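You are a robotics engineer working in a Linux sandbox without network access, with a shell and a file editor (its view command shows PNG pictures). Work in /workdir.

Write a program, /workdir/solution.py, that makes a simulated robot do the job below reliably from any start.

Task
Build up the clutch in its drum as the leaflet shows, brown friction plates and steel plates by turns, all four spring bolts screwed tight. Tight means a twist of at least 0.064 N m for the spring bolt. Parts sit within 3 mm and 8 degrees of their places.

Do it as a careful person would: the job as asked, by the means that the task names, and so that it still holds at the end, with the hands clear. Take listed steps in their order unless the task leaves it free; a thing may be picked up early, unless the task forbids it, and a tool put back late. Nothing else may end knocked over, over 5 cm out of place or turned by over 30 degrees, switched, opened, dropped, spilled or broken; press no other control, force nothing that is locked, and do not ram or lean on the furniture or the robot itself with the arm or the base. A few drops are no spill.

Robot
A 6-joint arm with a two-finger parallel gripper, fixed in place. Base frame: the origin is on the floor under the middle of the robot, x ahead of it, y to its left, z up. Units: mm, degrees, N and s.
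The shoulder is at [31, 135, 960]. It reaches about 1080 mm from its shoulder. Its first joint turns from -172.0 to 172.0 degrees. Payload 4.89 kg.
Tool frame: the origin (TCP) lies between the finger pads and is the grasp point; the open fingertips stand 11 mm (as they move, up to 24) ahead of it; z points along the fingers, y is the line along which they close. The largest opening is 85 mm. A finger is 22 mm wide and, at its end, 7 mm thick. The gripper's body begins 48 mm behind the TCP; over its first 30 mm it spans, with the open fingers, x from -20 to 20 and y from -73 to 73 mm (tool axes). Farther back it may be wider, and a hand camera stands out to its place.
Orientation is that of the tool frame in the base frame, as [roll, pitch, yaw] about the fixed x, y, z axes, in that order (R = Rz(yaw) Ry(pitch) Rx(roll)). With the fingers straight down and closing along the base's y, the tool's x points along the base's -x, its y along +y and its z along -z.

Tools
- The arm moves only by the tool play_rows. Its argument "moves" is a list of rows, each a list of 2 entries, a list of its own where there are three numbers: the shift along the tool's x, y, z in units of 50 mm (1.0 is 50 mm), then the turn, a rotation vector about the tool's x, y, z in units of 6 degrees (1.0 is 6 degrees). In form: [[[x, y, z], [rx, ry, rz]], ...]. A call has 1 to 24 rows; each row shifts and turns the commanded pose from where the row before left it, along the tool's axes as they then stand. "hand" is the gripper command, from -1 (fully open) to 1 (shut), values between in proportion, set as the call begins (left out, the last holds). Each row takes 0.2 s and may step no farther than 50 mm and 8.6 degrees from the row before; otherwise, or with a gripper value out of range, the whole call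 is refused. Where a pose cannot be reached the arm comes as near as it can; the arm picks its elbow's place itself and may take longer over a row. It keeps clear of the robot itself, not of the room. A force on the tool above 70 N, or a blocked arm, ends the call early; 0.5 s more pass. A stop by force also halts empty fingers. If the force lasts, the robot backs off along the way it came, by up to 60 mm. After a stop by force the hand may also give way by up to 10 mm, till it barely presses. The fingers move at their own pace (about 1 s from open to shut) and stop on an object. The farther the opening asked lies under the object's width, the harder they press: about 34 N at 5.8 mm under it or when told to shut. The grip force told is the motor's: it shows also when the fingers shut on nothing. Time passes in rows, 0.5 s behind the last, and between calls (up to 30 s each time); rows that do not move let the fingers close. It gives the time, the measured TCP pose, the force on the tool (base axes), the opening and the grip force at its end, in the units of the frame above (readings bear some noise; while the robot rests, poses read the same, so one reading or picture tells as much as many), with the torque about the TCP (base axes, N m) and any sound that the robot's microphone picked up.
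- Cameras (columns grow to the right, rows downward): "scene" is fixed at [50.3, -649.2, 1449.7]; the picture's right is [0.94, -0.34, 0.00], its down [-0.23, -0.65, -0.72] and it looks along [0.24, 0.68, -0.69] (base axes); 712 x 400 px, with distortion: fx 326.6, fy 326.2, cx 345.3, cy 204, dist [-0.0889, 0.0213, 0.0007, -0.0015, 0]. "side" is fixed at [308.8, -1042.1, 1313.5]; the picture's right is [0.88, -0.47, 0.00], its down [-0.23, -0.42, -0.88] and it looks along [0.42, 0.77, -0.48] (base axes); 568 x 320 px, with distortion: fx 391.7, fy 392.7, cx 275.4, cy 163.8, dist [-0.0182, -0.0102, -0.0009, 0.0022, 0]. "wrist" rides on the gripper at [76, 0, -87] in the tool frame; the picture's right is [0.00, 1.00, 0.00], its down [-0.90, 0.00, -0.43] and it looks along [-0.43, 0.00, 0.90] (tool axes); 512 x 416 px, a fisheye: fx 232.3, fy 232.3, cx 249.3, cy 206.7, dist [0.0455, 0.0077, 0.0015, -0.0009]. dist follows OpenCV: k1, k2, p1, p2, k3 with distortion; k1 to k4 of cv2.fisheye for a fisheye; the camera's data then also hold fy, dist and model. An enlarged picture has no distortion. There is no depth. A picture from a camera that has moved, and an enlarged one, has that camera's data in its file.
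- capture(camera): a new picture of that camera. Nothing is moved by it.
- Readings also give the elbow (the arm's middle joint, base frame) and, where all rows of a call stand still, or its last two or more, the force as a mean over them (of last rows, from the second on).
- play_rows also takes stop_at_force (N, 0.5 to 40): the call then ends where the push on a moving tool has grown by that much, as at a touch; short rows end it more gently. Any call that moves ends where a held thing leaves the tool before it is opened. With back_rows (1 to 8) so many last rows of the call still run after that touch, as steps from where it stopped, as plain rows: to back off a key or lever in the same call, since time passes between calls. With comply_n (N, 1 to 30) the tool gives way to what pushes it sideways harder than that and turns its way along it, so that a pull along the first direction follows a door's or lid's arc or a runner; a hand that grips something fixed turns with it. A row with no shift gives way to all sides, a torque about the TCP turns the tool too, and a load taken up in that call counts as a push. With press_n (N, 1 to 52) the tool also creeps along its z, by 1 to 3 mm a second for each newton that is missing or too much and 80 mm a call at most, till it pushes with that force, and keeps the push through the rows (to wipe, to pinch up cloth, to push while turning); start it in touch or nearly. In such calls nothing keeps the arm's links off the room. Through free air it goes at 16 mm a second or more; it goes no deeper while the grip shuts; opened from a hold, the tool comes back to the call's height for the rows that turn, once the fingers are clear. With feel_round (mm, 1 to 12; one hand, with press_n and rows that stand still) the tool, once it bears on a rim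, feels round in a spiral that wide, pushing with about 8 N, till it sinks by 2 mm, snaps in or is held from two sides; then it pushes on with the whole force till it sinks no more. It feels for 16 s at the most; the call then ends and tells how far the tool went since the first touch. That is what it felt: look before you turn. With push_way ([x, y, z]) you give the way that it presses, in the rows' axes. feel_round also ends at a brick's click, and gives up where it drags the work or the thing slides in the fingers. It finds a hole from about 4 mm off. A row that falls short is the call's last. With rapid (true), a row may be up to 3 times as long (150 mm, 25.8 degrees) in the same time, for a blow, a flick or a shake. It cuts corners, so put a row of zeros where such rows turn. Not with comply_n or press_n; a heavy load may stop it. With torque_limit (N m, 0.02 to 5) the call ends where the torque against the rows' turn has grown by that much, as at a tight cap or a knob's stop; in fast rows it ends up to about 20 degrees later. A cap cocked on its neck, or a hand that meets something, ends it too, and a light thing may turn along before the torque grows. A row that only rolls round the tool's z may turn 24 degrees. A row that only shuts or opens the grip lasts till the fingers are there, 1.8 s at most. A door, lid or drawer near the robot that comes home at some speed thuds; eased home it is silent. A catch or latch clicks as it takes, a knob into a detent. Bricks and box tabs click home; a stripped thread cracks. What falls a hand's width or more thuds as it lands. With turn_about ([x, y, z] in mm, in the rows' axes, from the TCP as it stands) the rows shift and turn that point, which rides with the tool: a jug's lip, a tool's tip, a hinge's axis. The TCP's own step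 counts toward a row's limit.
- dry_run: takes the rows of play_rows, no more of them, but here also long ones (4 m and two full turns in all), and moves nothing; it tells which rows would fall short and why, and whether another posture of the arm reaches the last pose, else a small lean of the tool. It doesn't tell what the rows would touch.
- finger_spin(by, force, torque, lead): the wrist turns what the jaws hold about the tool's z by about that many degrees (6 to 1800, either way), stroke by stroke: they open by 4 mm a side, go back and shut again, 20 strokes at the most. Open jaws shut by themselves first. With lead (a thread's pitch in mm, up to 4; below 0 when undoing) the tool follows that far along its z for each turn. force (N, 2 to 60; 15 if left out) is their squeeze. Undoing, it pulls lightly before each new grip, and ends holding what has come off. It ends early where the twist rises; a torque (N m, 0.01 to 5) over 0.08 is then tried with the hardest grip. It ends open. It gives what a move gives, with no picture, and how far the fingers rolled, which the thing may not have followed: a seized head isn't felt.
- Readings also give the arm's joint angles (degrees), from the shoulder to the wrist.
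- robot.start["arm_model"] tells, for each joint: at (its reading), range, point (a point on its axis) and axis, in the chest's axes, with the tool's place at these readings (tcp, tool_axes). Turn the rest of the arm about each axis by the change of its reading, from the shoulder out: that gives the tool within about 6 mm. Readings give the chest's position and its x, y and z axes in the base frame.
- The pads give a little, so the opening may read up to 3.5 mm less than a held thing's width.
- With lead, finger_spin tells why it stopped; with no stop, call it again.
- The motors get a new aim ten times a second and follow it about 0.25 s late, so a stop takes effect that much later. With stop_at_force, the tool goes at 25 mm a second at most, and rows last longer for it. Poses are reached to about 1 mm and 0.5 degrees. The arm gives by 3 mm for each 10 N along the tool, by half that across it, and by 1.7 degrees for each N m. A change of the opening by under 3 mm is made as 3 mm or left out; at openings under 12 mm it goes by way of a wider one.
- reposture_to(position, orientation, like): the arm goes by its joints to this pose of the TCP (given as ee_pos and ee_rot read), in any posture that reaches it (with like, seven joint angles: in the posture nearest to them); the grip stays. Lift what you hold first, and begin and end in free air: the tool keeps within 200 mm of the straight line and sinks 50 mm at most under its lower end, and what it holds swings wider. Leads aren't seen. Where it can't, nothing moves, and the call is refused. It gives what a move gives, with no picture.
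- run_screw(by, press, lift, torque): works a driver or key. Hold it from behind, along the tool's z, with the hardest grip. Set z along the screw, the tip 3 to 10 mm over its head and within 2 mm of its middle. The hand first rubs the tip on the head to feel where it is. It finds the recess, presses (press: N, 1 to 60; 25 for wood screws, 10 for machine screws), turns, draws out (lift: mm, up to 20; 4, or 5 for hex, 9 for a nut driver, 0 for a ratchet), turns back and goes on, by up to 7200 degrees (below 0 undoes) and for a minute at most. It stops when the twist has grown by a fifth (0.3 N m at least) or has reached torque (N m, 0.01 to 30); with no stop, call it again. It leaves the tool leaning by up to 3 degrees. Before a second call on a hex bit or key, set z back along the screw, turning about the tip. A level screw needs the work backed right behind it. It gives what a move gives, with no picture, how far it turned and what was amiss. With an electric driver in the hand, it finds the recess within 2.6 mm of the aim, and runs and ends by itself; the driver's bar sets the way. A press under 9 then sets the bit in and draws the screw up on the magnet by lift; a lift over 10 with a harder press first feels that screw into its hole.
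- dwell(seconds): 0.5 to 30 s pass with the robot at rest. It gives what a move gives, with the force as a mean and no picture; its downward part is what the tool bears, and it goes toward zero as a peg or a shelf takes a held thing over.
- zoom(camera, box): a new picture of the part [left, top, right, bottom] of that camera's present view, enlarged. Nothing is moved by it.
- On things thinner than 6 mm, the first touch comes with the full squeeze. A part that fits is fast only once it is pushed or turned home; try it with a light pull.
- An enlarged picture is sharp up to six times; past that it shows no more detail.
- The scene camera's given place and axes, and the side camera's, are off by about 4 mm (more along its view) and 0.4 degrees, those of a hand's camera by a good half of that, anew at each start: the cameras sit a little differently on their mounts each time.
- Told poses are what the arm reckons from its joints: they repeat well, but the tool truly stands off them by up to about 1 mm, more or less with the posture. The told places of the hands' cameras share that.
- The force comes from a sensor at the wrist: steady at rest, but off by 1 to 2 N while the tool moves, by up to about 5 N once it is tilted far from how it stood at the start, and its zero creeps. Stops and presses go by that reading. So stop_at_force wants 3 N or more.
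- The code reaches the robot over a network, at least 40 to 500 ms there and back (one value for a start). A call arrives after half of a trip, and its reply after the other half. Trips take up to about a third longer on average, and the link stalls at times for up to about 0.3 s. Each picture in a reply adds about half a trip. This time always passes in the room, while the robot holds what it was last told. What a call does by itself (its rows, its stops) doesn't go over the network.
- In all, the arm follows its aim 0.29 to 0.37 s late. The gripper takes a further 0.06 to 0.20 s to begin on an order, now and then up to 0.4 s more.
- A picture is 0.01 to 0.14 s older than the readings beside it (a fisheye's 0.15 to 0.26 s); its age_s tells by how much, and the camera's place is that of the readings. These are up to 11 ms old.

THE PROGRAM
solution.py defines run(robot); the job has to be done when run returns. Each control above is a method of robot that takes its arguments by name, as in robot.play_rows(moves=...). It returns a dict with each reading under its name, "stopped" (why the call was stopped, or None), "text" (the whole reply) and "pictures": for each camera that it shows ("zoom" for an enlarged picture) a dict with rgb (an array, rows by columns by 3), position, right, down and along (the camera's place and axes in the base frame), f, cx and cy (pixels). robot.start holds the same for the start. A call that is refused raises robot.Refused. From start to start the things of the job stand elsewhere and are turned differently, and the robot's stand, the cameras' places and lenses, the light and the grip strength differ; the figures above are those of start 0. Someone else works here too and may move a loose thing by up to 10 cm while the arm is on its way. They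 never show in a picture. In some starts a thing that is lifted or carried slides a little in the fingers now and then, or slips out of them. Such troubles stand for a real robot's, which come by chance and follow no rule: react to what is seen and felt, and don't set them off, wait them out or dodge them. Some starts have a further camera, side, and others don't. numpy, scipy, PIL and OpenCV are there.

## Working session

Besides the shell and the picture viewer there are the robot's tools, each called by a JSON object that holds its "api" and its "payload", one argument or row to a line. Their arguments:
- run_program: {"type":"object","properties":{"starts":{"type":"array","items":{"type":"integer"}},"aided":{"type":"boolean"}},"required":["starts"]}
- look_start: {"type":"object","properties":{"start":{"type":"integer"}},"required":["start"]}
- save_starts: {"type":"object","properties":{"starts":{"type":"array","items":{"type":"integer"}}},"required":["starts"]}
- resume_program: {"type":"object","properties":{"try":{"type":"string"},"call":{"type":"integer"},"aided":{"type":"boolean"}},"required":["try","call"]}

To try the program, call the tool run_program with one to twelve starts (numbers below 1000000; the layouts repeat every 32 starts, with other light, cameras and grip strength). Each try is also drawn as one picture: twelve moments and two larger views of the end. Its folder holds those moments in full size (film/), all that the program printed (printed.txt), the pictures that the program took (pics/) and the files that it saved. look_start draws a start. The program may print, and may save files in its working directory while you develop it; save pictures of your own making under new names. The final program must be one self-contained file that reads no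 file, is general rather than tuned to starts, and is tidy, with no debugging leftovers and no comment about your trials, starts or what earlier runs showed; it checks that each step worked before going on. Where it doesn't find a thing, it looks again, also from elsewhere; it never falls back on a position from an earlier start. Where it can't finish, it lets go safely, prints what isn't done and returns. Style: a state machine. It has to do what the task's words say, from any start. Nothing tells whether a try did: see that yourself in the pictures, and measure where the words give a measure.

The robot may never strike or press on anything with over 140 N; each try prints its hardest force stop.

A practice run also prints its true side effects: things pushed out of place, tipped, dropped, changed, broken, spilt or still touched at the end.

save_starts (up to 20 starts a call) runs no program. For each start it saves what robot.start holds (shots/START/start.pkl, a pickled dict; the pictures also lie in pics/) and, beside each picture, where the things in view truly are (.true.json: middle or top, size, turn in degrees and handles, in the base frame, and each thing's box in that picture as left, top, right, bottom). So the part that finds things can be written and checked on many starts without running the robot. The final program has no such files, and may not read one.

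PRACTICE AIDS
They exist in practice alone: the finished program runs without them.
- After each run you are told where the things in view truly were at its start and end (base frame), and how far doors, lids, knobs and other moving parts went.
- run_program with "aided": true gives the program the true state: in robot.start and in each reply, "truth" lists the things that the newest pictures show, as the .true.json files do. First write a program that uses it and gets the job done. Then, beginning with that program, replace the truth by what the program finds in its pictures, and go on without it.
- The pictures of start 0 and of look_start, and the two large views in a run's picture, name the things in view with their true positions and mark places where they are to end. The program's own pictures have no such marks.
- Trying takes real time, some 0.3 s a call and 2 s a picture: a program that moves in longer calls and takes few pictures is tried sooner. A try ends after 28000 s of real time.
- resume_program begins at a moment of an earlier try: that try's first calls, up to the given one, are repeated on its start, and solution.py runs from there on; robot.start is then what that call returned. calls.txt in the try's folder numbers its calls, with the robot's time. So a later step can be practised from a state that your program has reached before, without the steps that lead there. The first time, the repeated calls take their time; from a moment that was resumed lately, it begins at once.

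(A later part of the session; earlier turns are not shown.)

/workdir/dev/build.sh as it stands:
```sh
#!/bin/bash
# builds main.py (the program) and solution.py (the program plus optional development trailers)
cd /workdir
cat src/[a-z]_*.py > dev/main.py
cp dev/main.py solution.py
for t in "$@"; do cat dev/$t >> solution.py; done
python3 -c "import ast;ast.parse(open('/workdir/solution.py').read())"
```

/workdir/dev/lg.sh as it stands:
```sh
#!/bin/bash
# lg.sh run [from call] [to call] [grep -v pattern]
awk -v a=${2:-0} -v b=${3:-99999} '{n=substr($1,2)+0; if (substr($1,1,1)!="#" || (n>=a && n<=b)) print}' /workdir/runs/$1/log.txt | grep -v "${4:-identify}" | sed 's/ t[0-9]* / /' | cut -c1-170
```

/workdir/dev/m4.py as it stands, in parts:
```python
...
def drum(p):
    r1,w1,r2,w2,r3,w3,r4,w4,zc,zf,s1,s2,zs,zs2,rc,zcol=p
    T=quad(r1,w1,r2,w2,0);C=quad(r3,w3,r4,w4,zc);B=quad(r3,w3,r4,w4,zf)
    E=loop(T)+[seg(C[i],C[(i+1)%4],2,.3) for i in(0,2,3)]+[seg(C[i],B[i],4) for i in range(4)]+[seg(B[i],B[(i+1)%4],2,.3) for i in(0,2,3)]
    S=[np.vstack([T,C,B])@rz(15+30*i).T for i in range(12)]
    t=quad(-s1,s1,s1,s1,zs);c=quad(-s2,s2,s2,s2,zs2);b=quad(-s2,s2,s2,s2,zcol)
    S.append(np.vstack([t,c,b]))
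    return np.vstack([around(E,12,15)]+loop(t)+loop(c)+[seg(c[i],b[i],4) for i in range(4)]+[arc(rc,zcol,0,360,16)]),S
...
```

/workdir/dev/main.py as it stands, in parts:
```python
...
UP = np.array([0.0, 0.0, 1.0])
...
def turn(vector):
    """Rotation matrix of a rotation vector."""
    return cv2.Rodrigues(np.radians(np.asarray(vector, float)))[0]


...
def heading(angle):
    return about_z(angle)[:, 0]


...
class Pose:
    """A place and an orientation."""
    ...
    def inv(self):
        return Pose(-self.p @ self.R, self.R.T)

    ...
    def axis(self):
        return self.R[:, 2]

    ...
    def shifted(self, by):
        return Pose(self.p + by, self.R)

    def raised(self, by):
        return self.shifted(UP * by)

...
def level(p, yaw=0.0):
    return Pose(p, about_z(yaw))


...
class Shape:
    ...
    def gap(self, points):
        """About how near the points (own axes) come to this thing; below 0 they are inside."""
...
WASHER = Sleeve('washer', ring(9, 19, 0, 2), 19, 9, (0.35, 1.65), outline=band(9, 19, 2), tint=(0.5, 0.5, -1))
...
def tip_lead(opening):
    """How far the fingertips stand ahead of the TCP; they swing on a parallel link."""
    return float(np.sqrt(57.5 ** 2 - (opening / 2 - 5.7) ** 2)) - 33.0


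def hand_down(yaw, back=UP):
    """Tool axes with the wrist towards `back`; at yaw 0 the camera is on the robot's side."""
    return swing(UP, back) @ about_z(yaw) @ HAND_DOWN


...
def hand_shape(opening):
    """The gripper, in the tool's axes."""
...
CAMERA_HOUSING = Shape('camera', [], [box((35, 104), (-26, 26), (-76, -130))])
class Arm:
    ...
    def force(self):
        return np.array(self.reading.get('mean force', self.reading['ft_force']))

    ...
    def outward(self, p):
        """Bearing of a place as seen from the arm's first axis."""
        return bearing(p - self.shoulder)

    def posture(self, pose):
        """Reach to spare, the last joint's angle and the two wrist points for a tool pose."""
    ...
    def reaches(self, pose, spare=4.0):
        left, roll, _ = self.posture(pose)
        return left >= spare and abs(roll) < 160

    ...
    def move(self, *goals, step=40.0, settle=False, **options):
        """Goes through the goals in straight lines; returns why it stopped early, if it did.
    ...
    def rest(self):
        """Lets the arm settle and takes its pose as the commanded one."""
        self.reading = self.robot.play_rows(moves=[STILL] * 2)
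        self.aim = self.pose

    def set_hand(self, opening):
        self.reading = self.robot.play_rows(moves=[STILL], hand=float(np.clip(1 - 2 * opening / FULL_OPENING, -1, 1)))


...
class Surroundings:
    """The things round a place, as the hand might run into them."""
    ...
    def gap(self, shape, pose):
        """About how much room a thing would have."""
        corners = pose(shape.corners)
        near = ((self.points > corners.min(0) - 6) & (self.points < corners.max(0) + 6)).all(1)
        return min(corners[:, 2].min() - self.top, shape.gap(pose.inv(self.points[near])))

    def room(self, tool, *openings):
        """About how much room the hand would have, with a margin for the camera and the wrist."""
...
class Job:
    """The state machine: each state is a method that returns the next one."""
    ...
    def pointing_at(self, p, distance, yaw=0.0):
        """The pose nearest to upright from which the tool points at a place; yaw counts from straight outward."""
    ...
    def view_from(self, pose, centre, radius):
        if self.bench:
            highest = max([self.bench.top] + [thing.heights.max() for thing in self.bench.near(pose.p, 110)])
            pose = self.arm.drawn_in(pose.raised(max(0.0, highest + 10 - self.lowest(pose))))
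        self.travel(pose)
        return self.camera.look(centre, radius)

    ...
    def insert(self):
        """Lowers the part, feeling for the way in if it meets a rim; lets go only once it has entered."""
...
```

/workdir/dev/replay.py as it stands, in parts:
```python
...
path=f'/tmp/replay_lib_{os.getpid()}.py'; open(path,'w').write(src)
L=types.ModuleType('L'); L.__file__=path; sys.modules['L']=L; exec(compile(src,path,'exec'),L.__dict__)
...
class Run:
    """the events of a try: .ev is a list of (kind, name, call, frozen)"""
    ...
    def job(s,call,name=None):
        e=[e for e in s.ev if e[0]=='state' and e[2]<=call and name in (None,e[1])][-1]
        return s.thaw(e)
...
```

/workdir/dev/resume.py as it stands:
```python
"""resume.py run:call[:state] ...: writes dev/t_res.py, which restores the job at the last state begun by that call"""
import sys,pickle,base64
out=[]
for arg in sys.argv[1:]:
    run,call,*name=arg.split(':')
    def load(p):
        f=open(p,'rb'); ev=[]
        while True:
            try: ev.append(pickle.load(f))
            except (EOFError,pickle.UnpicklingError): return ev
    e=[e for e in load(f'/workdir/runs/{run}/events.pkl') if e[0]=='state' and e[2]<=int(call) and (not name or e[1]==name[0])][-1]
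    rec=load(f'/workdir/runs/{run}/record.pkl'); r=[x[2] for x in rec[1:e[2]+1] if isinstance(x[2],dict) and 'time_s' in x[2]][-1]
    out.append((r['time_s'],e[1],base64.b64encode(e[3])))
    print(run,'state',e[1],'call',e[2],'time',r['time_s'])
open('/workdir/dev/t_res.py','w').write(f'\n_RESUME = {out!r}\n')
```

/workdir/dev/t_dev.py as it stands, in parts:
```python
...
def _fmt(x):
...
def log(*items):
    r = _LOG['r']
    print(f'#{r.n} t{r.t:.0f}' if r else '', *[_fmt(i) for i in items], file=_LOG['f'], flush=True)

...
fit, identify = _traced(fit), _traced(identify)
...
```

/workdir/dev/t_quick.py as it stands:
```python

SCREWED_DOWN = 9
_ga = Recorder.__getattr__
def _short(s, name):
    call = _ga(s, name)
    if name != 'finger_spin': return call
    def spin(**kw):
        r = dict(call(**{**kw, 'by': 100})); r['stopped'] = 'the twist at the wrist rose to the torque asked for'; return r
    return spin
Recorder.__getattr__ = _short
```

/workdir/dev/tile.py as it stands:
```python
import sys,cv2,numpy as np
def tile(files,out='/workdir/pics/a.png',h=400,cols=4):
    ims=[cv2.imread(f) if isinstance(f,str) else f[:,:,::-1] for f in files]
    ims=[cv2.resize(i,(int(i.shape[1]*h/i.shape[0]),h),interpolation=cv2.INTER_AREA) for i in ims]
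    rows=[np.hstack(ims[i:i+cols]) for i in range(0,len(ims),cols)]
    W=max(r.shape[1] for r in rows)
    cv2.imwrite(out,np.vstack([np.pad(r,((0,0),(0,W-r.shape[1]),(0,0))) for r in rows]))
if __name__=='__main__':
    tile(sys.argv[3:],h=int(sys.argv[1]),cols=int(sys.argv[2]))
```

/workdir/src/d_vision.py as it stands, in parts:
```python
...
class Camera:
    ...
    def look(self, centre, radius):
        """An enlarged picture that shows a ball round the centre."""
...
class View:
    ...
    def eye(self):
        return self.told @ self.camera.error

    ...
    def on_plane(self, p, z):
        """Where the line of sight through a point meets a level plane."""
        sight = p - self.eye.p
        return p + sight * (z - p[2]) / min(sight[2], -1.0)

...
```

```bash
cd /workdir; cat > dev/t_exp.py <<'E'

def _exp(self):
    arm, bench = self.arm, self.bench
    part = next(t for t in bench.loose if t.shape is WASHER)
    def go_z(z):
        for _ in range(3):
            if abs(arm.pose.p[2] - z) < 0.08: break
            arm.move(arm.aim.raised(z - arm.pose.p[2]), step=2)
    for lean, d, hold in [(0, .2, 36), (0, .2, 30), (0, .6, 36), (0, .6, 30), (0, -.3, 36), (0, .2, 34), (20, .2, 36), (20, .2, 30), (45, .2, 36), (45, .2, 30), (8, .2, 36), (8, .2, 30)]:
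        arm.set_hand(60)
        view = self.view_from(self.pointing_at(part.middle, 90), part.middle, 45)
        pose, share = identify(WASHER, part.middle, [view], [np.eye(3)], 12, 2)
        part.pose = level(view.on_plane(pose(WASHER.middle), bench.top + 1) - UP)
        out = arm.outward(part.middle)
        R = hand_down(out, turn(-lean * heading(out + 90)) @ UP)
        side = 0 if lean == 0 else 10 * -np.sign(R[2, 0])
        tool = Pose(part.pose.p - R @ [side, 0, tip_lead(38)], R)
        arm.set_hand(42)
        arm.move(tool.raised(40), tool.raised(12), settle=True)
        s = arm.move(tool.raised(-4), step=1, stop_at_force=3)
        arm.rest()
        z0, f0 = arm.pose.p[2], arm.force[2]
        arm.move(arm.aim.raised(2), step=2)
        go_z(z0 + d + (tip_lead(38) - tip_lead(42)) * np.cos(np.radians(lean)))
        f1, z1 = arm.force[2], arm.pose.p[2]
        arm.set_hand(hold)
        a = (arm.opening, arm.reading['grasp_force'], arm.force[2], arm.lost_load)
        arm.move(arm.aim.raised(8), step=4)
        log('EXP', lean, d, hold, f'share {share:.2f} touch {z0 - tool.p[2]:.1f} f{f0:.1f} at {z1 - z0:.1f} f{f1:.1f}', a, 'lifted', arm.opening, arm.reading['grasp_force'], part.pose.p)
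        arm.move(arm.aim.raised(-7), step=4)
        arm.set_hand(46)
        arm.move(arm.aim.raised(30))
Job.choose = _exp
E
python3 dev/resume.py 020_start70:78:choose; dev/build.sh t_dev.py t_quick.py t_res.py t_exp.py
```

```text
020_start70 state choose call 78 time 152.4
```

{"api": "resume_program", "payload": {
  "try": "020_start70",
  "call": 78
}}

```text
start 70: the program ran to its end; ended at 384 s after 192 calls; force stops 0; side effects: none; picture: runs/021_start70/film.png
truly, at the start (base frame, mm): bronze thrust washer middle [560.0, -236.0, 758.0], turned -90.0 degrees; clutch hub middle [599.0, -141.0, 765.0], turned -89.0 degrees; brown friction plate middle [662.0, 171.0, 759.0], turned -92.0 degrees; steel plate middle [794.0, -456.0, 758.0], turned -81.0 degrees; brown friction plate middle [656.0, 21.0, 759.0], turned -82.0 degrees; steel plate middle [799.0, -606.0, 758.0], turned -67.0 degrees; brown friction plate middle [822.0, 164.0, 759.0], turned -72.0 degrees; steel plate middle [639.0, -611.0, 758.0], turned -53.0 degrees; brown friction plate middle [816.0, 15.0, 759.0], turned -62.0 degrees; pressure plate middle [713.0, -543.0, 769.0], turned 17.0 degrees; blue clutch spring middle [679.0, -249.0, 755.0], turned 75.0 degrees; blue clutch spring middle [650.0, -281.0, 760.0], turned -90.0 degrees; blue clutch spring middle [650.0, -326.0, 760.0], turned -90.0 degrees; blue clutch spring middle [605.0, -326.0, 760.0], turned -90.0 degrees; spring bolt middle [605.0, -236.0, 765.0], turned -90.0 degrees; spring bolt middle [605.0, -281.0, 765.0], turned -90.0 degrees
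truly, at the end (base frame, mm): bronze thrust washer middle [521.0, -246.0, 741.0], turned -68.0 degrees; clutch hub middle [599.0, -141.0, 765.0], turned -89.0 degrees; brown friction plate middle [662.0, 171.0, 759.0], turned -92.0 degrees; steel plate middle [794.0, -456.0, 758.0], turned -81.0 degrees; brown friction plate middle [656.0, 21.0, 759.0], turned -82.0 degrees; steel plate middle [799.0, -606.0, 758.0], turned -67.0 degrees; brown friction plate middle [822.0, 164.0, 759.0], turned -72.0 degrees; steel plate middle [639.0, -611.0, 758.0], turned -53.0 degrees; brown friction plate middle [816.0, 15.0, 759.0], turned -62.0 degrees; pressure plate middle [713.0, -543.0, 769.0], turned 17.0 degrees; blue clutch spring middle [679.0, -250.0, 755.0], turned 74.0 degrees; blue clutch spring middle [650.0, -281.0, 760.0], turned -90.0 degrees; blue clutch spring middle [650.0, -326.0, 760.0], turned -90.0 degrees; blue clutch spring middle [605.0, -327.0, 760.0], turned -90.0 degrees; spring bolt middle [605.0, -237.0, 765.0], turned -90.0 degrees; spring bolt middle [605.0, -282.0, 765.0], turned -90.0 degrees
```

```bash
cd /workdir; cut -c1-170 runs/021_start70/log.txt
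```

```text
#13 t168 EXP 0 0.20 36 share 0.97 touch 8.4 f1.2 at 0.9 f0.3 (36.30, 0.10, -0.02, False) lifted 36.30 0.00 [521.1 -249.3 740.0]
#29 t186 EXP 0 0.20 30 share 0.97 touch 8.3 f0.5 at 0.5 f0.3 (30.30, 0.10, 0.54, False) lifted 30.30 0.10 [521.2 -249.3 740.0]
#45 t205 EXP 0 0.60 36 share 0.97 touch 8.3 f0.2 at 1.0 f0.0 (36.30, 0.00, 0.20, False) lifted 36.30 0.00 [520.9 -249.4 740.0]
#61 t223 EXP 0 0.60 30 share 0.97 touch 8.7 f0.5 at 0.9 f0.4 (30.30, 0.10, 0.16, False) lifted 30.30 0.10 [520.9 -249.4 740.0]
#77 t241 EXP 0 -0.30 36 share 0.97 touch 8.4 f0.6 at -0.1 f0.5 (36.30, 0.10, 0.34, False) lifted 36.30 0.00 [521.2 -249.4 740.0]
#93 t259 EXP 0 0.20 34 share 0.97 touch 8.4 f0.5 at 0.6 f-0.8 (34.50, 0.10, -0.15, False) lifted 34.50 0.00 [521.2 -249.3 740.0]
#109 t279 EXP 20 0.20 36 share 0.97 touch 6.2 f0.1 at 0.3 f-0.4 (36.30, 0.10, -0.33, False) lifted 36.30 0.00 [521.1 -249.5 740.0]
#125 t298 EXP 20 0.20 30 share 0.97 touch 6.0 f-0.4 at 0.0 f-0.2 (30.30, 0.10, -0.34, False) lifted 30.30 0.10 [520.8 -249.3 740.0]
#141 t319 EXP 45 0.20 36 share 0.97 touch 3.0 f-1.1 at 0.0 f-2.0 (36.30, 0.10, -2.04, False) lifted 36.30 0.10 [521.0 -249.6 740.0]
#157 t342 EXP 45 0.20 30 share 0.97 touch 2.2 f-2.0 at 0.7 f0.5 (30.30, 0.00, 1.31, False) lifted 30.30 0.00 [520.9 -249.4 740.0]
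#173 t362 EXP 8 0.20 36 share 0.97 touch 7.4 f-0.1 at 0.4 f0.6 (36.30, 0.00, 0.18, False) lifted 36.30 0.10 [521.8 -246.5 740.0]
#189 t380 EXP 8 0.20 30 share 0.97 touch 7.5 f0.1 at 1.6 f-0.3 (30.30, 0.00, -0.27, False) lifted 30.30 0.10 [521.4 -246.7 740.0]
#192 t384 cpu 1.37
```

```bash
cd /workdir; sed -i 's/out = arm.outward(part.middle)/out = bench.drum.pose.yaw/' dev/t_exp.py; dev/build.sh t_dev.py t_quick.py t_res.py t_exp.py
```

```text
(no output)
```

{"api": "resume_program", "payload": {
  "try": "020_start70",
  "call": 78
}}

```text
start 70: the program ran to its end; ended at 407 s after 189 calls; force stops 0; side effects: none; picture: runs/022_start70/film.png
truly, at the start (base frame, mm): bronze thrust washer middle [560.0, -236.0, 758.0], turned -90.0 degrees; clutch hub middle [599.0, -141.0, 765.0], turned -89.0 degrees; brown friction plate middle [662.0, 171.0, 759.0], turned -92.0 degrees; steel plate middle [794.0, -456.0, 758.0], turned -81.0 degrees; brown friction plate middle [656.0, 21.0, 759.0], turned -82.0 degrees; steel plate middle [799.0, -606.0, 758.0], turned -67.0 degrees; brown friction plate middle [822.0, 164.0, 759.0], turned -72.0 degrees; steel plate middle [639.0, -611.0, 758.0], turned -53.0 degrees; brown friction plate middle [816.0, 15.0, 759.0], turned -62.0 degrees; pressure plate middle [713.0, -543.0, 769.0], turned 17.0 degrees; blue clutch spring middle [679.0, -249.0, 755.0], turned 75.0 degrees; blue clutch spring middle [650.0, -281.0, 760.0], turned -90.0 degrees; blue clutch spring middle [650.0, -326.0, 760.0], turned -90.0 degrees; blue clutch spring middle [605.0, -326.0, 760.0], turned -90.0 degrees; spring bolt middle [605.0, -236.0, 765.0], turned -90.0 degrees; spring bolt middle [605.0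, -281.0, 765.0], turned -90.0 degrees
truly, at the end (base frame, mm): bronze thrust washer middle [521.0, -259.0, 741.0], turned -67.0 degrees; clutch hub middle [599.0, -141.0, 765.0], turned -89.0 degrees; brown friction plate middle [662.0, 171.0, 759.0], turned -92.0 degrees; steel plate middle [794.0, -456.0, 758.0], turned -81.0 degrees; brown friction plate middle [656.0, 21.0, 759.0], turned -82.0 degrees; steel plate middle [799.0, -606.0, 758.0], turned -67.0 degrees; brown friction plate middle [822.0, 164.0, 759.0], turned -72.0 degrees; steel plate middle [639.0, -611.0, 758.0], turned -53.0 degrees; brown friction plate middle [816.0, 15.0, 759.0], turned -62.0 degrees; pressure plate middle [713.0, -543.0, 769.0], turned 17.0 degrees; blue clutch spring middle [679.0, -249.0, 755.0], turned 74.0 degrees; blue clutch spring middle [650.0, -280.0, 760.0], turned -91.0 degrees; blue clutch spring middle [650.0, -325.0, 760.0], turned -91.0 degrees; blue clutch spring middle [605.0, -325.0, 760.0], turned -91.0 degrees; spring bolt middle [606.0, -235.0, 765.0], turned -91.0 degrees; spring bolt middle [605.0, -280.0, 765.0], turned -91.0 degrees
```

```bash
cd /workdir; cut -c1-170 runs/022_start70/log.txt
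```

```text
#13 t170 EXP 0 0.20 36 share 0.97 touch -0.5 f0.7 at 0.6 f0.3 (36.30, 0.00, 0.61, False) lifted 36.30 0.00 [521.1 -249.2 740.0]
#29 t191 EXP 0 0.20 30 share 0.97 touch -0.5 f0.1 at 0.8 f0.6 (30.30, 0.30, 4.12, False) lifted 30.30 0.10 [520.8 -249.9 740.0]
#45 t212 EXP 0 0.60 36 share 0.94 touch -0.4 f0.5 at 1.2 f0.1 (36.30, 0.00, 0.19, False) lifted 36.30 0.10 [521.3 -252.7 740.0]
#61 t235 EXP 0 0.60 30 share 0.94 touch -0.6 f0.2 at 1.0 f0.3 (30.30, 0.30, 3.93, False) lifted 30.30 0.00 [521.1 -252.7 740.0]
#75 t254 EXP 0 -0.30 36 share 0.94 touch -0.5 f0.4 at 0.2 f0.0 (36.30, 0.00, 1.37, False) lifted 36.30 0.00 [521.5 -255.6 740.0]
#91 t275 EXP 0 0.20 34 share 0.94 touch -0.4 f0.4 at 1.5 f-0.5 (34.50, 0.90, 0.21, False) lifted 34.50 0.10 [521.2 -255.8 740.0]
#107 t296 EXP 20 0.20 36 share 0.96 touch 2.0 f0.3 at 0.3 f-0.9 (36.30, 0.70, 0.52, False) lifted 36.30 0.00 [521.3 -257.6 740.0]
#123 t318 EXP 20 0.20 30 share 0.97 touch 2.6 f0.1 at 0.8 f-0.8 (30.30, 0.40, -0.03, False) lifted 30.30 0.10 [521.4 -257.6 740.0]
#139 t340 EXP 45 0.20 36 share 0.97 touch 0.5 f-0.2 at 0.0 f-0.2 (36.30, 0.00, 0.18, False) lifted 36.30 0.20 [521.3 -257.6 740.0]
#154 t362 EXP 45 0.20 30 share 0.97 touch 0.5 f-0.4 at 0.6 f-0.7 (35.10, 19.10, -0.57, False) lifted 35.10 18.90 [521.4 -258.6 740.0]
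#170 t383 EXP 8 0.20 36 share 0.97 touch 5.8 f0.7 at 0.5 f-1.3 (36.00, 0.00, -0.98, False) lifted 36.00 0.10 [521.1 -259.3 740.0]
#186 t404 EXP 8 0.20 30 share 0.97 touch 5.9 f-0.1 at 0.5 f-0.1 (30.00, 0.10, -0.20, False) lifted 30.00 0.10 [521.5 -259.4 740.0]
#189 t407 cpu 1.22
```

```bash
cd /workdir; cat > dev/t_exp.py <<'E'

def _exp(self):
    arm, bench = self.arm, self.bench
    part = next(t for t in bench.loose if t.shape is WASHER)
    home = part.middle + [-45, 0, 0]
    for lean, side, d, hold in [(45, 10, 0, 30), (45, 10, 0, 30), (45, 10, 0.5, 30), (45, 10, -1, 30), (45, 14, 0, 30), (45, 6, 0, 30), (45, 10, 0, 0), (56, 10, 0, 30), (56, 14, 0, 30), (35, 10, 0, 30), (35, 10, -1, 30), (25, 10, 0, 30), (25, 10, -1, 30), (12, 10, 0, 30), (12, 10, -1, 30), (0, 0, -1, 30), (0, 0, -3, 30), (0, 0, -6, 30), (-45, 10, 0, 30)]:
        arm.set_hand(60)
        view = self.view_from(self.pointing_at(part.middle, 90), part.middle, 45)
        pose, share = identify(WASHER, part.middle, [view], [np.eye(3)], 12, 2)
        part.pose = level(view.on_plane(pose(WASHER.middle), bench.top + 1) - UP)
        out = bench.drum.pose.yaw
        R = hand_down(out + 180 * (lean < 0) * 0, turn(-abs(lean) * heading(out + 90)) @ UP) if lean >= 0 else hand_down(out, turn(abs(lean) * heading(out + 90)) @ UP)
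        corner = 11 * -np.sign(R[2, 0]) if lean else 0
        tool = Pose(part.pose.p - R @ [corner, 0, tip_lead(38)], R).shifted(heading(out) * (side - 10) * (lean != 0))
        if not arm.reaches(tool.raised(40)): continue
        arm.set_hand(42)
        arm.move(tool.raised(40), tool.raised(12), settle=True)
        s = arm.move(tool.raised(-4), step=1, stop_at_force=3)
        z0, f0 = arm.pose.p[2], arm.force[2]
        if d: arm.move(arm.aim.raised(d), step=2)
        f1, z1 = arm.force[2], arm.pose.p[2]
        arm.set_hand(hold)
        a = (arm.opening, arm.reading['grasp_force'], arm.force[2], arm.lost_load)
        at = arm.aim
        arm.move(arm.aim.raised(8), arm.aim.raised(40), step=8)
        held = arm.reading['grasp_force'] > 3
        b = ''
        if held:
            guess = level(part.pose.p + UP * 40)
            pose, sh = identify(WASHER, guess(WASHER.middle), [self.camera.look(guess.p, 40)], [turn([0, t, 0]) for t in range(-40, 41, 10)], 4, 4)
            b = (pose.p - guess.p, pose.tilt, sh)
        log('EXP', lean, side, d, hold, f'{bool(s)} touch {z0 - tool.p[2]:.1f} f{f0:.1f} at {z1 - z0:.1f} f{f1:.1f}', a, 'lifted', arm.opening, arm.reading['grasp_force'], b)
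        if held:
            shift = (home - part.middle) * [1, 1, 0]
            arm.move(at.shifted(shift).raised(20), at.shifted(shift).raised(2), step=10)
            part.pose = part.pose.shifted(shift)
        arm.set_hand(46)
        arm.move(arm.aim.raised(30))
Job.choose = _exp
E
dev/build.sh t_dev.py t_quick.py t_res.py t_exp.py
```

```text
(no output)
```

{"api": "resume_program", "payload": {
  "try": "020_start70",
  "call": 78
}}

```text
start 70: the program ran to its end; ended at 497 s after 202 calls; force stops 0; side effects: thrust washer on the floor; picture: runs/023_start70/film.png
truly, at the start (base frame, mm): bronze thrust washer middle [560.0, -236.0, 758.0], turned -90.0 degrees; clutch hub middle [599.0, -141.0, 765.0], turned -89.0 degrees; brown friction plate middle [662.0, 171.0, 759.0], turned -92.0 degrees; steel plate middle [794.0, -456.0, 758.0], turned -81.0 degrees; brown friction plate middle [656.0, 21.0, 759.0], turned -82.0 degrees; steel plate middle [799.0, -606.0, 758.0], turned -67.0 degrees; brown friction plate middle [822.0, 164.0, 759.0], turned -72.0 degrees; steel plate middle [639.0, -611.0, 758.0], turned -53.0 degrees; brown friction plate middle [816.0, 15.0, 759.0], turned -62.0 degrees; pressure plate middle [713.0, -543.0, 769.0], turned 17.0 degrees; blue clutch spring middle [679.0, -249.0, 755.0], turned 75.0 degrees; blue clutch spring middle [650.0, -281.0, 760.0], turned -90.0 degrees; blue clutch spring middle [650.0, -326.0, 760.0], turned -90.0 degrees; blue clutch spring middle [605.0, -326.0, 760.0], turned -90.0 degrees; spring bolt middle [605.0, -236.0, 765.0], turned -90.0 degrees; spring bolt middle [605.0, -281.0, 765.0], turned -90.0 degrees
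truly, at the end (base frame, mm): bronze thrust washer middle [419.0, -131.0, 1.0], turned -46.0 degrees; clutch hub middle [599.0, -141.0, 765.0], turned -89.0 degrees; brown friction plate middle [662.0, 171.0, 759.0], turned -92.0 degrees; steel plate middle [794.0, -456.0, 758.0], turned -81.0 degrees; brown friction plate middle [656.0, 21.0, 759.0], turned -82.0 degrees; steel plate middle [799.0, -606.0, 758.0], turned -67.0 degrees; brown friction plate middle [822.0, 164.0, 759.0], turned -72.0 degrees; steel plate middle [639.0, -611.0, 758.0], turned -53.0 degrees; brown friction plate middle [816.0, 15.0, 759.0], turned -62.0 degrees; pressure plate middle [713.0, -543.0, 769.0], turned 17.0 degrees; blue clutch spring middle [679.0, -249.0, 755.0], turned 75.0 degrees; blue clutch spring middle [650.0, -281.0, 760.0], turned -90.0 degrees; blue clutch spring middle [650.0, -326.0, 760.0], turned -90.0 degrees; blue clutch spring middle [605.0, -326.0, 760.0], turned -90.0 degrees; spring bolt middle [605.0, -236.0, 765.0], turned -90.0 degrees; spring bolt middle [605.0, -281.0, 765.0], turned -90.0 degrees
```

```bash
cd /workdir; cut -c1-170 runs/023_start70/log.txt
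```

```text
#9 t167 EXP 45 10 0 30 True touch -0.5 f-0.1 at 0.0 f-0.1 (35.10, 18.50, 1.26, False) lifted 35.10 18.90 ([-0.7 -0.7 -0.3], 0.77, 0.74)
#20 t187 EXP 45 10 0 30 False touch -4.4 f-1.1 at 0.0 f-1.1 (30.30, 0.10, -0.91, False) lifted 30.30 0.10 
#31 t206 EXP 45 10 0.50 30 False touch -3.8 f-0.8 at 0.0 f-0.6 (30.30, 0.10, -0.59, False) lifted 30.30 0.00 
#42 t225 EXP 45 10 -1 30 False touch -4.5 f-0.7 at -1.1 f-0.4 (30.30, 0.00, -0.75, False) lifted 30.30 0.10 
#52 t243 EXP 45 14 0 30 False touch -4.7 f-0.9 at 0.0 f-0.9 (30.30, 0.10, -0.74, False) lifted 30.30 0.00 
#62 t261 EXP 45 6 0 30 False touch -3.9 f-0.7 at 0.0 f-0.7 (30.30, 0.10, -0.85, False) lifted 30.30 0.10 
#73 t280 EXP 45 10 0 0 False touch -4.4 f-0.9 at 0.0 f-0.9 (0.00, 26.50, -0.82, False) lifted 0.00 26.40 ([-14.5 1.3 5.1], 36.38, 0.28)
#84 t300 EXP 56 10 0 30 False touch 1.4 f-0.7 at 0.0 f-0.7 (30.00, 0.00, -1.15, False) lifted 30.00 0.10 
#94 t318 EXP 56 14 0 30 False touch 2.8 f-0.8 at 0.0 f-0.8 (30.00, 0.10, -0.85, False) lifted 30.00 0.10 
#104 t335 EXP 35 10 0 30 False touch -4.1 f-0.2 at 0.0 f-0.2 (30.00, 0.10, -0.22, False) lifted 30.00 0.10 
#115 t354 EXP 35 10 -1 30 False touch -3.8 f0.3 at -1.1 f0.2 (30.00, 0.10, 0.06, False) lifted 30.00 0.10 
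#125 t371 EXP 25 10 0 30 False touch -4.1 f0.1 at 0.0 f0.1 (30.00, 0.10, 0.09, False) lifted 30.00 0.10 
#136 t389 EXP 25 10 -1 30 False touch -4.1 f0.9 at -0.9 f0.0 (30.00, 0.10, -0.05, False) lifted 30.00 0.00 
#146 t406 EXP 12 10 0 30 False touch -4.5 f-0.7 at 0.0 f-0.7 (30.00, 0.10, -0.72, False) lifted 30.00 0.10 
#157 t423 EXP 12 10 -1 30 False touch -3.5 f0.5 at -0.9 f0.0 (30.30, 0.00, -0.11, False) lifted 30.30 0.00 
#168 t441 EXP 0 0 -1 30 False touch -2.8 f0.3 at -0.9 f0.6 (30.30, 0.00, 0.57, False) lifted 30.30 0.10 
#179 t459 EXP 0 0 -3 30 False touch -4.7 f-0.3 at -2.7 f0.0 (30.30, 0.00, -0.53, False) lifted 30.30 0.00 
#190 t477 EXP 0 0 -6 30 False touch -5.0 f0.2 at -5.8 f0.0 (30.30, 0.20, -0.18, False) lifted 30.30 0.10 
#200 t495 EXP -45 10 0 30 False touch -4.4 f1.0 at 0.0 f1.0 (30.30, 0.20, 0.71, False) lifted 30.30 0.10 
#202 t497 cpu 1.69
```

```bash
cd /workdir; sed -i 's/home = part.middle + \[-45, 0, 0\]/home = part.middle + [6, -140, 0]/' dev/t_exp.py; dev/build.sh t_dev.py t_quick.py t_res.py t_exp.py
```

```text
(no output)
```

{"api": "resume_program", "payload": {
  "try": "020_start70",
  "call": 78
}}

```text
start 70: the program ran to its end; ended at 527 s after 228 calls; force stops 0; side effects: none; picture: runs/024_start70/film.png
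truly, at the start (base frame, mm): bronze thrust washer middle [560.0, -236.0, 758.0], turned -90.0 degrees; clutch hub middle [599.0, -141.0, 765.0], turned -89.0 degrees; brown friction plate middle [662.0, 171.0, 759.0], turned -92.0 degrees; steel plate middle [794.0, -456.0, 758.0], turned -81.0 degrees; brown friction plate middle [656.0, 21.0, 759.0], turned -82.0 degrees; steel plate middle [799.0, -606.0, 758.0], turned -67.0 degrees; brown friction plate middle [822.0, 164.0, 759.0], turned -72.0 degrees; steel plate middle [639.0, -611.0, 758.0], turned -53.0 degrees; brown friction plate middle [816.0, 15.0, 759.0], turned -62.0 degrees; pressure plate middle [713.0, -543.0, 769.0], turned 17.0 degrees; blue clutch spring middle [679.0, -249.0, 755.0], turned 75.0 degrees; blue clutch spring middle [650.0, -281.0, 760.0], turned -90.0 degrees; blue clutch spring middle [650.0, -326.0, 760.0], turned -90.0 degrees; blue clutch spring middle [605.0, -326.0, 760.0], turned -90.0 degrees; spring bolt middle [605.0, -236.0, 765.0], turned -90.0 degrees; spring bolt middle [605.0, -281.0, 765.0], turned -90.0 degrees
truly, at the end (base frame, mm): bronze thrust washer middle [525.0, -386.0, 741.0], turned -69.0 degrees; clutch hub middle [599.0, -141.0, 765.0], turned -89.0 degrees; brown friction plate middle [662.0, 171.0, 759.0], turned -92.0 degrees; steel plate middle [794.0, -456.0, 758.0], turned -81.0 degrees; brown friction plate middle [656.0, 21.0, 759.0], turned -82.0 degrees; steel plate middle [799.0, -606.0, 758.0], turned -67.0 degrees; brown friction plate middle [822.0, 164.0, 759.0], turned -72.0 degrees; steel plate middle [639.0, -611.0, 758.0], turned -53.0 degrees; brown friction plate middle [816.0, 15.0, 759.0], turned -62.0 degrees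; pressure plate middle [713.0, -543.0, 769.0], turned 17.0 degrees; blue clutch spring middle [679.0, -249.0, 755.0], turned 75.0 degrees; blue clutch spring middle [650.0, -281.0, 760.0], turned -90.0 degrees; blue clutch spring middle [650.0, -326.0, 760.0], turned -90.0 degrees; blue clutch spring middle [605.0, -326.0, 760.0], turned -90.0 degrees; spring bolt middle [605.0, -236.0, 765.0], turned -90.0 degrees; spring bolt middle [605.0, -281.0, 765.0], turned -90.0 degrees
```

```bash
cd /workdir; cut -c1-170 runs/024_start70/log.txt
```

```text
#9 t167 EXP 45 10 0 30 True touch -0.4 f-0.1 at 0.0 f-0.1 (35.10, 18.10, 1.21, False) lifted 35.10 18.80 ([5.2 -0.9 -2.3], 1.92, 0.66)
#21 t190 EXP 45 10 0 30 True touch -0.2 f0.0 at 0.0 f0.0 (35.10, 19.10, 1.10, False) lifted 35.10 18.60 ([-0.4 -0.1 -0.3], 0.67, 0.63)
#34 t211 EXP 45 10 0.50 30 True touch -0.4 f0.1 at 0.1 f-0.6 (35.10, 18.20, -0.21, False) lifted 35.10 18.30 ([-0.6 -0.5 -0.3], 0.88, 0.62)
#47 t232 EXP 45 10 -1 30 True touch -0.4 f-0.2 at 0.0 f1.6 (35.10, 18.00, 3.69, False) lifted 35.10 17.90 ([3.6 0.0 -2.6], 1.38, 0.58)
#59 t252 EXP 45 14 0 30 True touch -0.3 f-0.5 at 0.0 f-0.5 (35.10, 18.80, 0.98, False) lifted 35.10 18.80 ([3.1 -0.4 -1.9], 1.35, 0.55)
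#71 t272 EXP 45 6 0 30 True touch -0.3 f-0.2 at 0.0 f-0.2 (35.10, 18.60, 1.72, False) lifted 35.10 18.70 ([5.0 -0.2 -2.1], 1.77, 0.54)
#83 t291 EXP 45 10 0 0 True touch -0.3 f0.0 at 0.0 f0.0 (35.10, 32.60, 1.53, False) lifted 35.10 33.20 ([0.1 -0.7 -0.5], 0.63, 0.63)
#95 t311 EXP 56 10 0 30 True touch -0.3 f-0.6 at 0.0 f-0.6 (35.10, 18.50, 1.10, False) lifted 35.10 19.10 ([201.3 -3.3 -5.2], 6.41, 0.38)
#107 t332 EXP 56 14 0 30 True touch -0.2 f-0.4 at 0.0 f-0.4 (35.10, 19.80, 1.34, False) lifted 35.10 19.20 ([161.7 0.2 -4.2], 2.95, 0.32)
#118 t352 STOPPED stopped in row 5: the held thing left the tool; the commanded pose is now the measured one
#118 t352 EXP 35 10 0 30 True touch -0.4 f-0.1 at 0.0 f-0.1 (35.10, 18.20, 1.33, False) lifted 30.00 0.00 
#130 t372 EXP 35 10 -1 30 True touch -0.5 f-0.4 at 0.0 f1.9 (35.10, 18.50, 3.77, False) lifted 35.10 18.60 ([1.3 -0.2 -2.2], 0.90, 0.92)
#142 t391 EXP 25 10 0 30 True touch -0.5 f-0.3 at 0.0 f-0.3 (35.10, 18.90, 1.73, False) lifted 35.10 18.80 ([0.5 -0.3 -0.9], 0.48, 0.99)
#155 t411 EXP 25 10 -1 30 True touch -0.5 f-0.7 at 0.0 f2.0 (35.10, 19.20, 3.71, False) lifted 35.10 18.70 ([0.1 -0.2 -1.8], 0.67, 0.98)
#167 t430 EXP 12 10 0 30 True touch -0.5 f-0.4 at 0.0 f-0.4 (35.10, 19.00, 1.46, False) lifted 35.10 18.90 ([-0.1 -0.9 -1.2], 0.50, 0.97)
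#180 t449 EXP 12 10 -1 30 True touch -0.3 f-0.4 at 0.0 f2.1 (35.10, 19.30, 3.23, False) lifted 35.10 19.00 ([-0.1 -0.4 -1.7], 0.10, 0.98)
#191 t468 STOPPED stopped in row 1: the held thing left the tool; the commanded pose is now the measured one
#192 t470 EXP 0 0 -1 30 True touch -0.4 f-0.2 at -0.1 f2.0 (30.00, 0.10, 6.99, True) lifted 30.00 0.00 
#202 t487 STOPPED stopped in row 1: the held thing left the tool; the commanded pose is now the measured one
#203 t489 EXP 0 0 -3 30 True touch -0.6 f-0.1 at 0.0 f6.7 (30.90, 0.10, 11.12, True) lifted 30.30 0.00 
#214 t505 EXP 0 0 -6 30 True touch 10.7 f0.3 at -6.6 f0.5 (30.30, 0.00, 0.31, False) lifted 30.30 0.00 
#225 t523 EXP -45 10 0 30 True touch -0.2 f0.9 at 0.0 f0.9 (35.10, 18.70, 2.28, False) lifted 35.10 18.60 ([-0.2 -1.3 0.7], 12.32, 0.97)
#228 t527 cpu 2.51
```

```bash
cd /workdir; dev/lg.sh 020_start163 455 487 | cut -c1-140; cat > /tmp/b.py <<'E'
import sys; sys.path.insert(0,'/workdir/dev')
from replay import *
R=Run('020_start163')
for c in (465,475,486,374):
    j=R.job(c,'grasp'); tool=j.part.pose@j.grip.tool
    S=L.Surroundings(j.arm,j.bench,j.part.middle,but=j.part)
    print(c,'axis',tool.axis.round(2),'x',tool.R[:,0].round(2),'p',tool.p.round(),'room',S.room(tool,j.grip.entry,j.grip.width), np.round(j.arm.posture(tool)[2]))
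    for t in j.bench.things:
        g=min(L.hand_shape(round(j.grip.entry)).gap(tool.inv(t.pose(t.shape.skin))),L.CAMERA_HOUSING.gap(tool.inv(t.pose(t.shape.skin))))
        if g<6: print('   ',L._fmt(t),round(g,1))
    for i in range(c-3,c+1):
        n,k,r=R.rec[i]
        if 'ee_pos' in r: print('  ',i,r['ee_pos'],r['ft_force'],r['ft_torque'],(r['stopped'] or '')[:60])
print([L._fmt(t) for t in j.bench.fixed+j.bench.loose])
E
python3 /tmp/b.py | cut -c1-600
```

```text
#455 choose <spring [769.1 -9.5 749.1] y160 t94.8> False 63.81
#460 locate <spring [769.5 -9.7 748.6] y160 t95.3> [0.4 -0.2 -0.5] 0.80
#460 grasp lean 49.17 entry 28 cost 19.20 
#465 down True 12.14 [-7.2 5.1 8.4]
#466 choose <spring [769.5 -9.7 748.6] y160 t95.3> False 64.87
#471 locate <spring [769.1 -9.9 748.9] y156 t94.7> [-0.3 -0.2 0.3] 0.78
#471 grasp lean 49.56 entry 28 cost 14.20 
#475 down True 28.08 [-17.3 -11.8 18.8]
#476 choose <spring [769.1 -9.9 748.9] y156 t94.7> False 64.78
#481 locate <spring [769.3 -9.7 748.8] y153 t95.3> [0.2 0.2 -0.1] 0.81
#481 grasp lean 51.07 entry 28 cost 15.87 
#486 down True 10.51 [-5.5 5.2 7.4]
#487 choose <spring [769.3 -9.7 748.8] y153 t95.3> False 68.54
465 axis [ 0.61 -0.44 -0.65] x [-0.79 -0.27 -0.55] p [751.   1. 763.] room -0.03466328630008775 [[603. 108. 921.]
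 [531. 111. 852.]
 [525. -23. 852.]]
    <spring [769.5 -9.7 748.6] y160 t95.3> 4.5
   462 [709.0, 31.3, 808.5] [-0.3, 0.1, 2.4] [0.14, 0.24, 0.0] 
   463 [729.2, 16.7, 787.4] [-0.9, -0.1, 2.5] [0.16, 0.21, 0.06] 
   464 [740.5, 8.2, 775.0] [-0.6, 0.2, 2.3] [0.11, 0.22, 0.01] 
   465 [744.3, 5.6, 771.6] [0.1, -0.3, 2.9] [0.14, 0.24, 0.01] stopped in row 5: the force on the tool changed by as much a
475 axis [ 0.63  0.43 -0.65] x [-0.78  0.32 -0.54] p [752. -19. 762.] room -0.1974761174175228 [[ 600. -124.  919.]
 [ 522.  -84.  871.]
 [ 462. -204.  871.]]
    <kit [702.0 -134.2 752.9] y1 t0.8> -5.1
    <spring [769.1 -9.9 748.9] y156 t94.7> 4.5
    <bolt [727.8 -73.6 760.7] y10 t2.5> -15.2
   472 [710.5, -6.9, 864.2] [1.0, 0.0, 1.7] [-0.01, 0.33, -0.01] 
   473 [708.3, -49.4, 808.1] [0.5, -0.6, 2.8] [-0.18, 0.33, 0.09] 
   474 [729.1, -34.7, 785.7] [0.2, -0.9, 2.9] [-0.18, 0.31, 0.12] 
   475 [734.5, -30.8, 781.2] [-1.0, 0.2, 5.1] [-0.34, 0.31, -0.04] stopped in row 5: the force on the tool changed by as much a
486 axis [ 0.61 -0.49 -0.63] x [-0.79 -0.3  -0.54] p [756.   2. 765.] room -0.13538621485417934 [[609. 120. 917.]
 [538. 122. 846.]
 [535. -12. 846.]]
    <base [869.9 -66.6 744.0] y0 t0.0> 5.4
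    <spring [769.3 -9.7 748.8] y153 t95.3> 4.5
   483 [713.5, 35.7, 807.7] [0.0, 0.1, 2.4] [0.14, 0.29, -0.01] 
   484 [734.6, 19.8, 787.2] [-0.3, -0.6, 1.8] [0.15, 0.2, 0.05] 
   485 [745.5, 10.6, 776.1] [-0.6, -0.1, 1.8] [0.12, 0.18, 0.04] 
   486 [750.8, 7.5, 771.9] [0.1, -1.2, 4.0] [0.24, 0.21, 0.1] stopped in row 5: the force on the tool changed by as much a
374 axis [ 0.63 -0.01 -0.78] x [-0.77  0.07 -0.63] p [754.  -6. 769.] room 2.8864167432644763 [[ 602.   -4.  957.]
 [ 526.   16.  895.]
 [ 492. -113.  895.]]
    <spring [768.9 -5.8 748.9] y-176 t95.1> 4.5
   371 [710.9, -4.9, 823.9] [-0.8, -0.5, 2.5] [0.03, 0.19, 0.05] 
   372 [731.2, -5.9, 797.0] [-0.4, -0.1, 3.6] [-0.02, 0.34, 0.01] 
   373 [743.0, -4.9, 783.5] [-1.0, -0.3, 3.4] [-0.02, 0.25, 0.04] 
   374 [754.4, -6.0, 769.2] [-0.1, 0.4, 3.1] [-0.09, 0.31, -0.04] 
['<drum [869.9 -66.6 780.6] y0 t0.0>', '<base [869.9 -66.6 744.0] y0 t0.0>', '<rack [818.7 275.8 749.9] y177 t0.4>', '<rack [789.5 -390.8 749.6] y7 t0.4>', '<kit [702.0 -134.2 752.9] y1 t0.8>', '<spring [768.9 -5.8 748.9] y-176 t95.1>', '<bolt [619.4 -174.7 751.4] y33 t2.8>', '<bolt [727.8 -73.6 760.7] y10 t2.5>', '<bolt [701.7 -134.2 764.8] y28 t3.9>', '<bolt [619.6 -135.6 751.5] y20 t3.5>']
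```

```bash
cd /workdir; grep -a -h -A12 "choose <bolt .* t11[0-9]" runs/020_start44/log.txt runs/015_start12/log.txt | grep -v identify | cut -c1-130 | head -60; dev/lg.sh 020_start163 46 66; grep -a -h "held pressure" -A2 runs/020_start72/log.txt | cut -c1-130
```

```text
#463 t1104 choose <bolt [644.1 -232.7 750.1] y-8 t112.0> True 25.93
#468 t1115 locate <bolt [644.2 -232.8 750.1] y-6 t113.4> [0.1 -0.1 0.0] 0.61
#468 t1115 again <bolt [644.2 -232.8 750.1] y-6 t113.4> 0.61
#468 t1115 grasp lean 1.46 entry 30 cost 20.00 
#473 t1125 down False -0.31 [-0.2 -0.1 -0.3]
#474 t1127 gripped 20.80 26.80
#475 t1128 aside 16.19 P[644.0 -198.7 755.1][-70.3 96.4 45.7]
#480 t1138 choose <bolt [647.0 -188.3 750.3] y72 t114.2> True 25.04
#485 t1150 locate <bolt [647.8 -186.3 750.8] y73 t113.4> [0.7 2.1 0.4] 0.66
#485 t1150 grasp lean 9.40 entry 30 cost 20.00 
#489 t1158 down False -0.52 [-0.4 0.1 -0.5]
#490 t1160 gripped 20.80 27.00
#491 t1161 aside 16.57 P[644.3 -178.8 755.1][-72.0 95.5 46.8]
#496 t1170 choose <bolt [647.7 -168.8 750.6] y74 t114.0> True 30.01
#501 t1181 locate <bolt [647.3 -169.0 750.6] y73 t113.2> [-0.4 -0.2 0.0] 0.65
#501 t1181 again <bolt [647.3 -169.0 750.6] y73 t113.2> 0.65
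#501 t1181 grasp lean 9.22 entry 30 cost 20.00 
#505 t1190 down False -0.11 [0.3 1.1 -0.3]
#506 t1192 gripped 20.80 26.70
#507 t1193 aside 16.52 P[644.0 -198.7 755.1][-70.3 96.4 45.7]
#512 t1202 choose <bolt [647.1 -187.7 750.4] y72 t113.9> True 32.75
#517 t1214 locate <bolt [646.3 -187.6 751.0] y72 t113.5> [-0.7 0.0 0.6] 0.65
#517 t1214 again <bolt [646.3 -187.6 751.0] y72 t113.5> 0.65
#517 t1214 grasp lean 1.48 entry 30 cost 21.67 
#521 t1223 down False -0.44 [0.1 0.5 -0.4]
#522 t1224 gripped 20.80 26.80
#523 t1226 aside 16.01 P[644.3 -178.8 755.1][-72.0 95.5 46.8]
#528 t1234 choose <bolt [647.6 -168.4 750.7] y74 t113.9> True 35.00
#533 t1247 locate <bolt [647.2 -168.3 750.6] y74 t113.4> [-0.5 0.1 -0.1] 0.70
#533 t1247 grasp lean 9.43 entry 30 cost 20.00 
#537 t1256 down False -0.12 [-0.1 0.3 -0.2]
#538 t1258 gripped 20.80 26.70
#539 t1259 aside 16.55 P[644.6 -158.9 755.1][-73.7 94.6 47.9]
#544 t1268 choose <bolt [646.9 -148.4 750.5] y76 t114.0> True 27.14
#549 t1279 locate <bolt [646.9 -148.3 750.6] y75 t113.0> [0.0 0.1 0.1] 0.66
#549 t1279 grasp lean 25.05 entry 30 cost 23.00 
#554 t1290 down False -0.52 [0.4 -0.5 -0.4]
#555 t1291 gripped 20.80 27.50
#556 t1293 aside 20.95 P[644.5 -178.1 742.2][-37.3 49.4 67.2]
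#561 t1304 choose <bolt [647.3 -168.4 750.2] y74 t57.8> False 18.97
#566 t1315 locate <bolt [647.7 -168.9 746.2] y77 t53.2> [0.4 -0.5 -4.0] 0.70
#566 t1315 grasp lean 42.30 entry 17.00 cost 10.73 
#571 t1338 down False -0.38 [-0.2 -0.4 -0.1]
#572 t1339 gripped 12.00 26.80
#573 t1340 carry 0.78 [838.2 -281.9 828.1]
#575 t1345 held bolt [-1.3 0.4 -0.7] [0.0 0.5 -0.8] 0.23
#47 insert False 0.50 [0.2 0.0 0.5] [0.0 0.1 0.4]
#54 verify washer [-0.3 1.3 0.8] 3.85 -0.00 0.99
#54 verify wide [-0.4 1.4 0.9] 5.03 -40.01 0.99
#58 settle [-0.1 0.5 0.9] [0.8 -0.1 2.3]
#59 settled [0.6 -0.6 -0.5] [-0.4 0.6 0.5]
#65 verify washer [0.4 0.6 -0.2] 1.40 0.00 0.98
#65 choose <hub [699.9 11.5 765.3] y0 t0.1> False 0.38
#236 t445 held pressure [-0.1 0.5 0.3] [0.2 0.1 0.1] 0.95
#236 t445 place [0.1 0.1 0.0] 0.75
#238 t448 insert True 27.11 [0.2 0.6 27.1] [0.1 0.3 0.6]
--
#244 t460 held pressure [-1.1 -0.1 1.8] [-0.4 -3.2 0.3] 0.57
#244 t460 slid [-0.2 0.0 -0.4] [-0.0 -11.7 0.1] 0.96
#244 t460 carry 34.09 [870.8 -215.2 823.7]
#246 t463 held pressure [-0.0 -0.0 0.0] [-0.0 0.0 0.0] 0.97
#246 t463 place [-0.0 -0.0 0.0] 0.72
#248 t466 insert True 8.23 [0.1 -0.0 8.2] [0.0 -0.3 -1.0]
```

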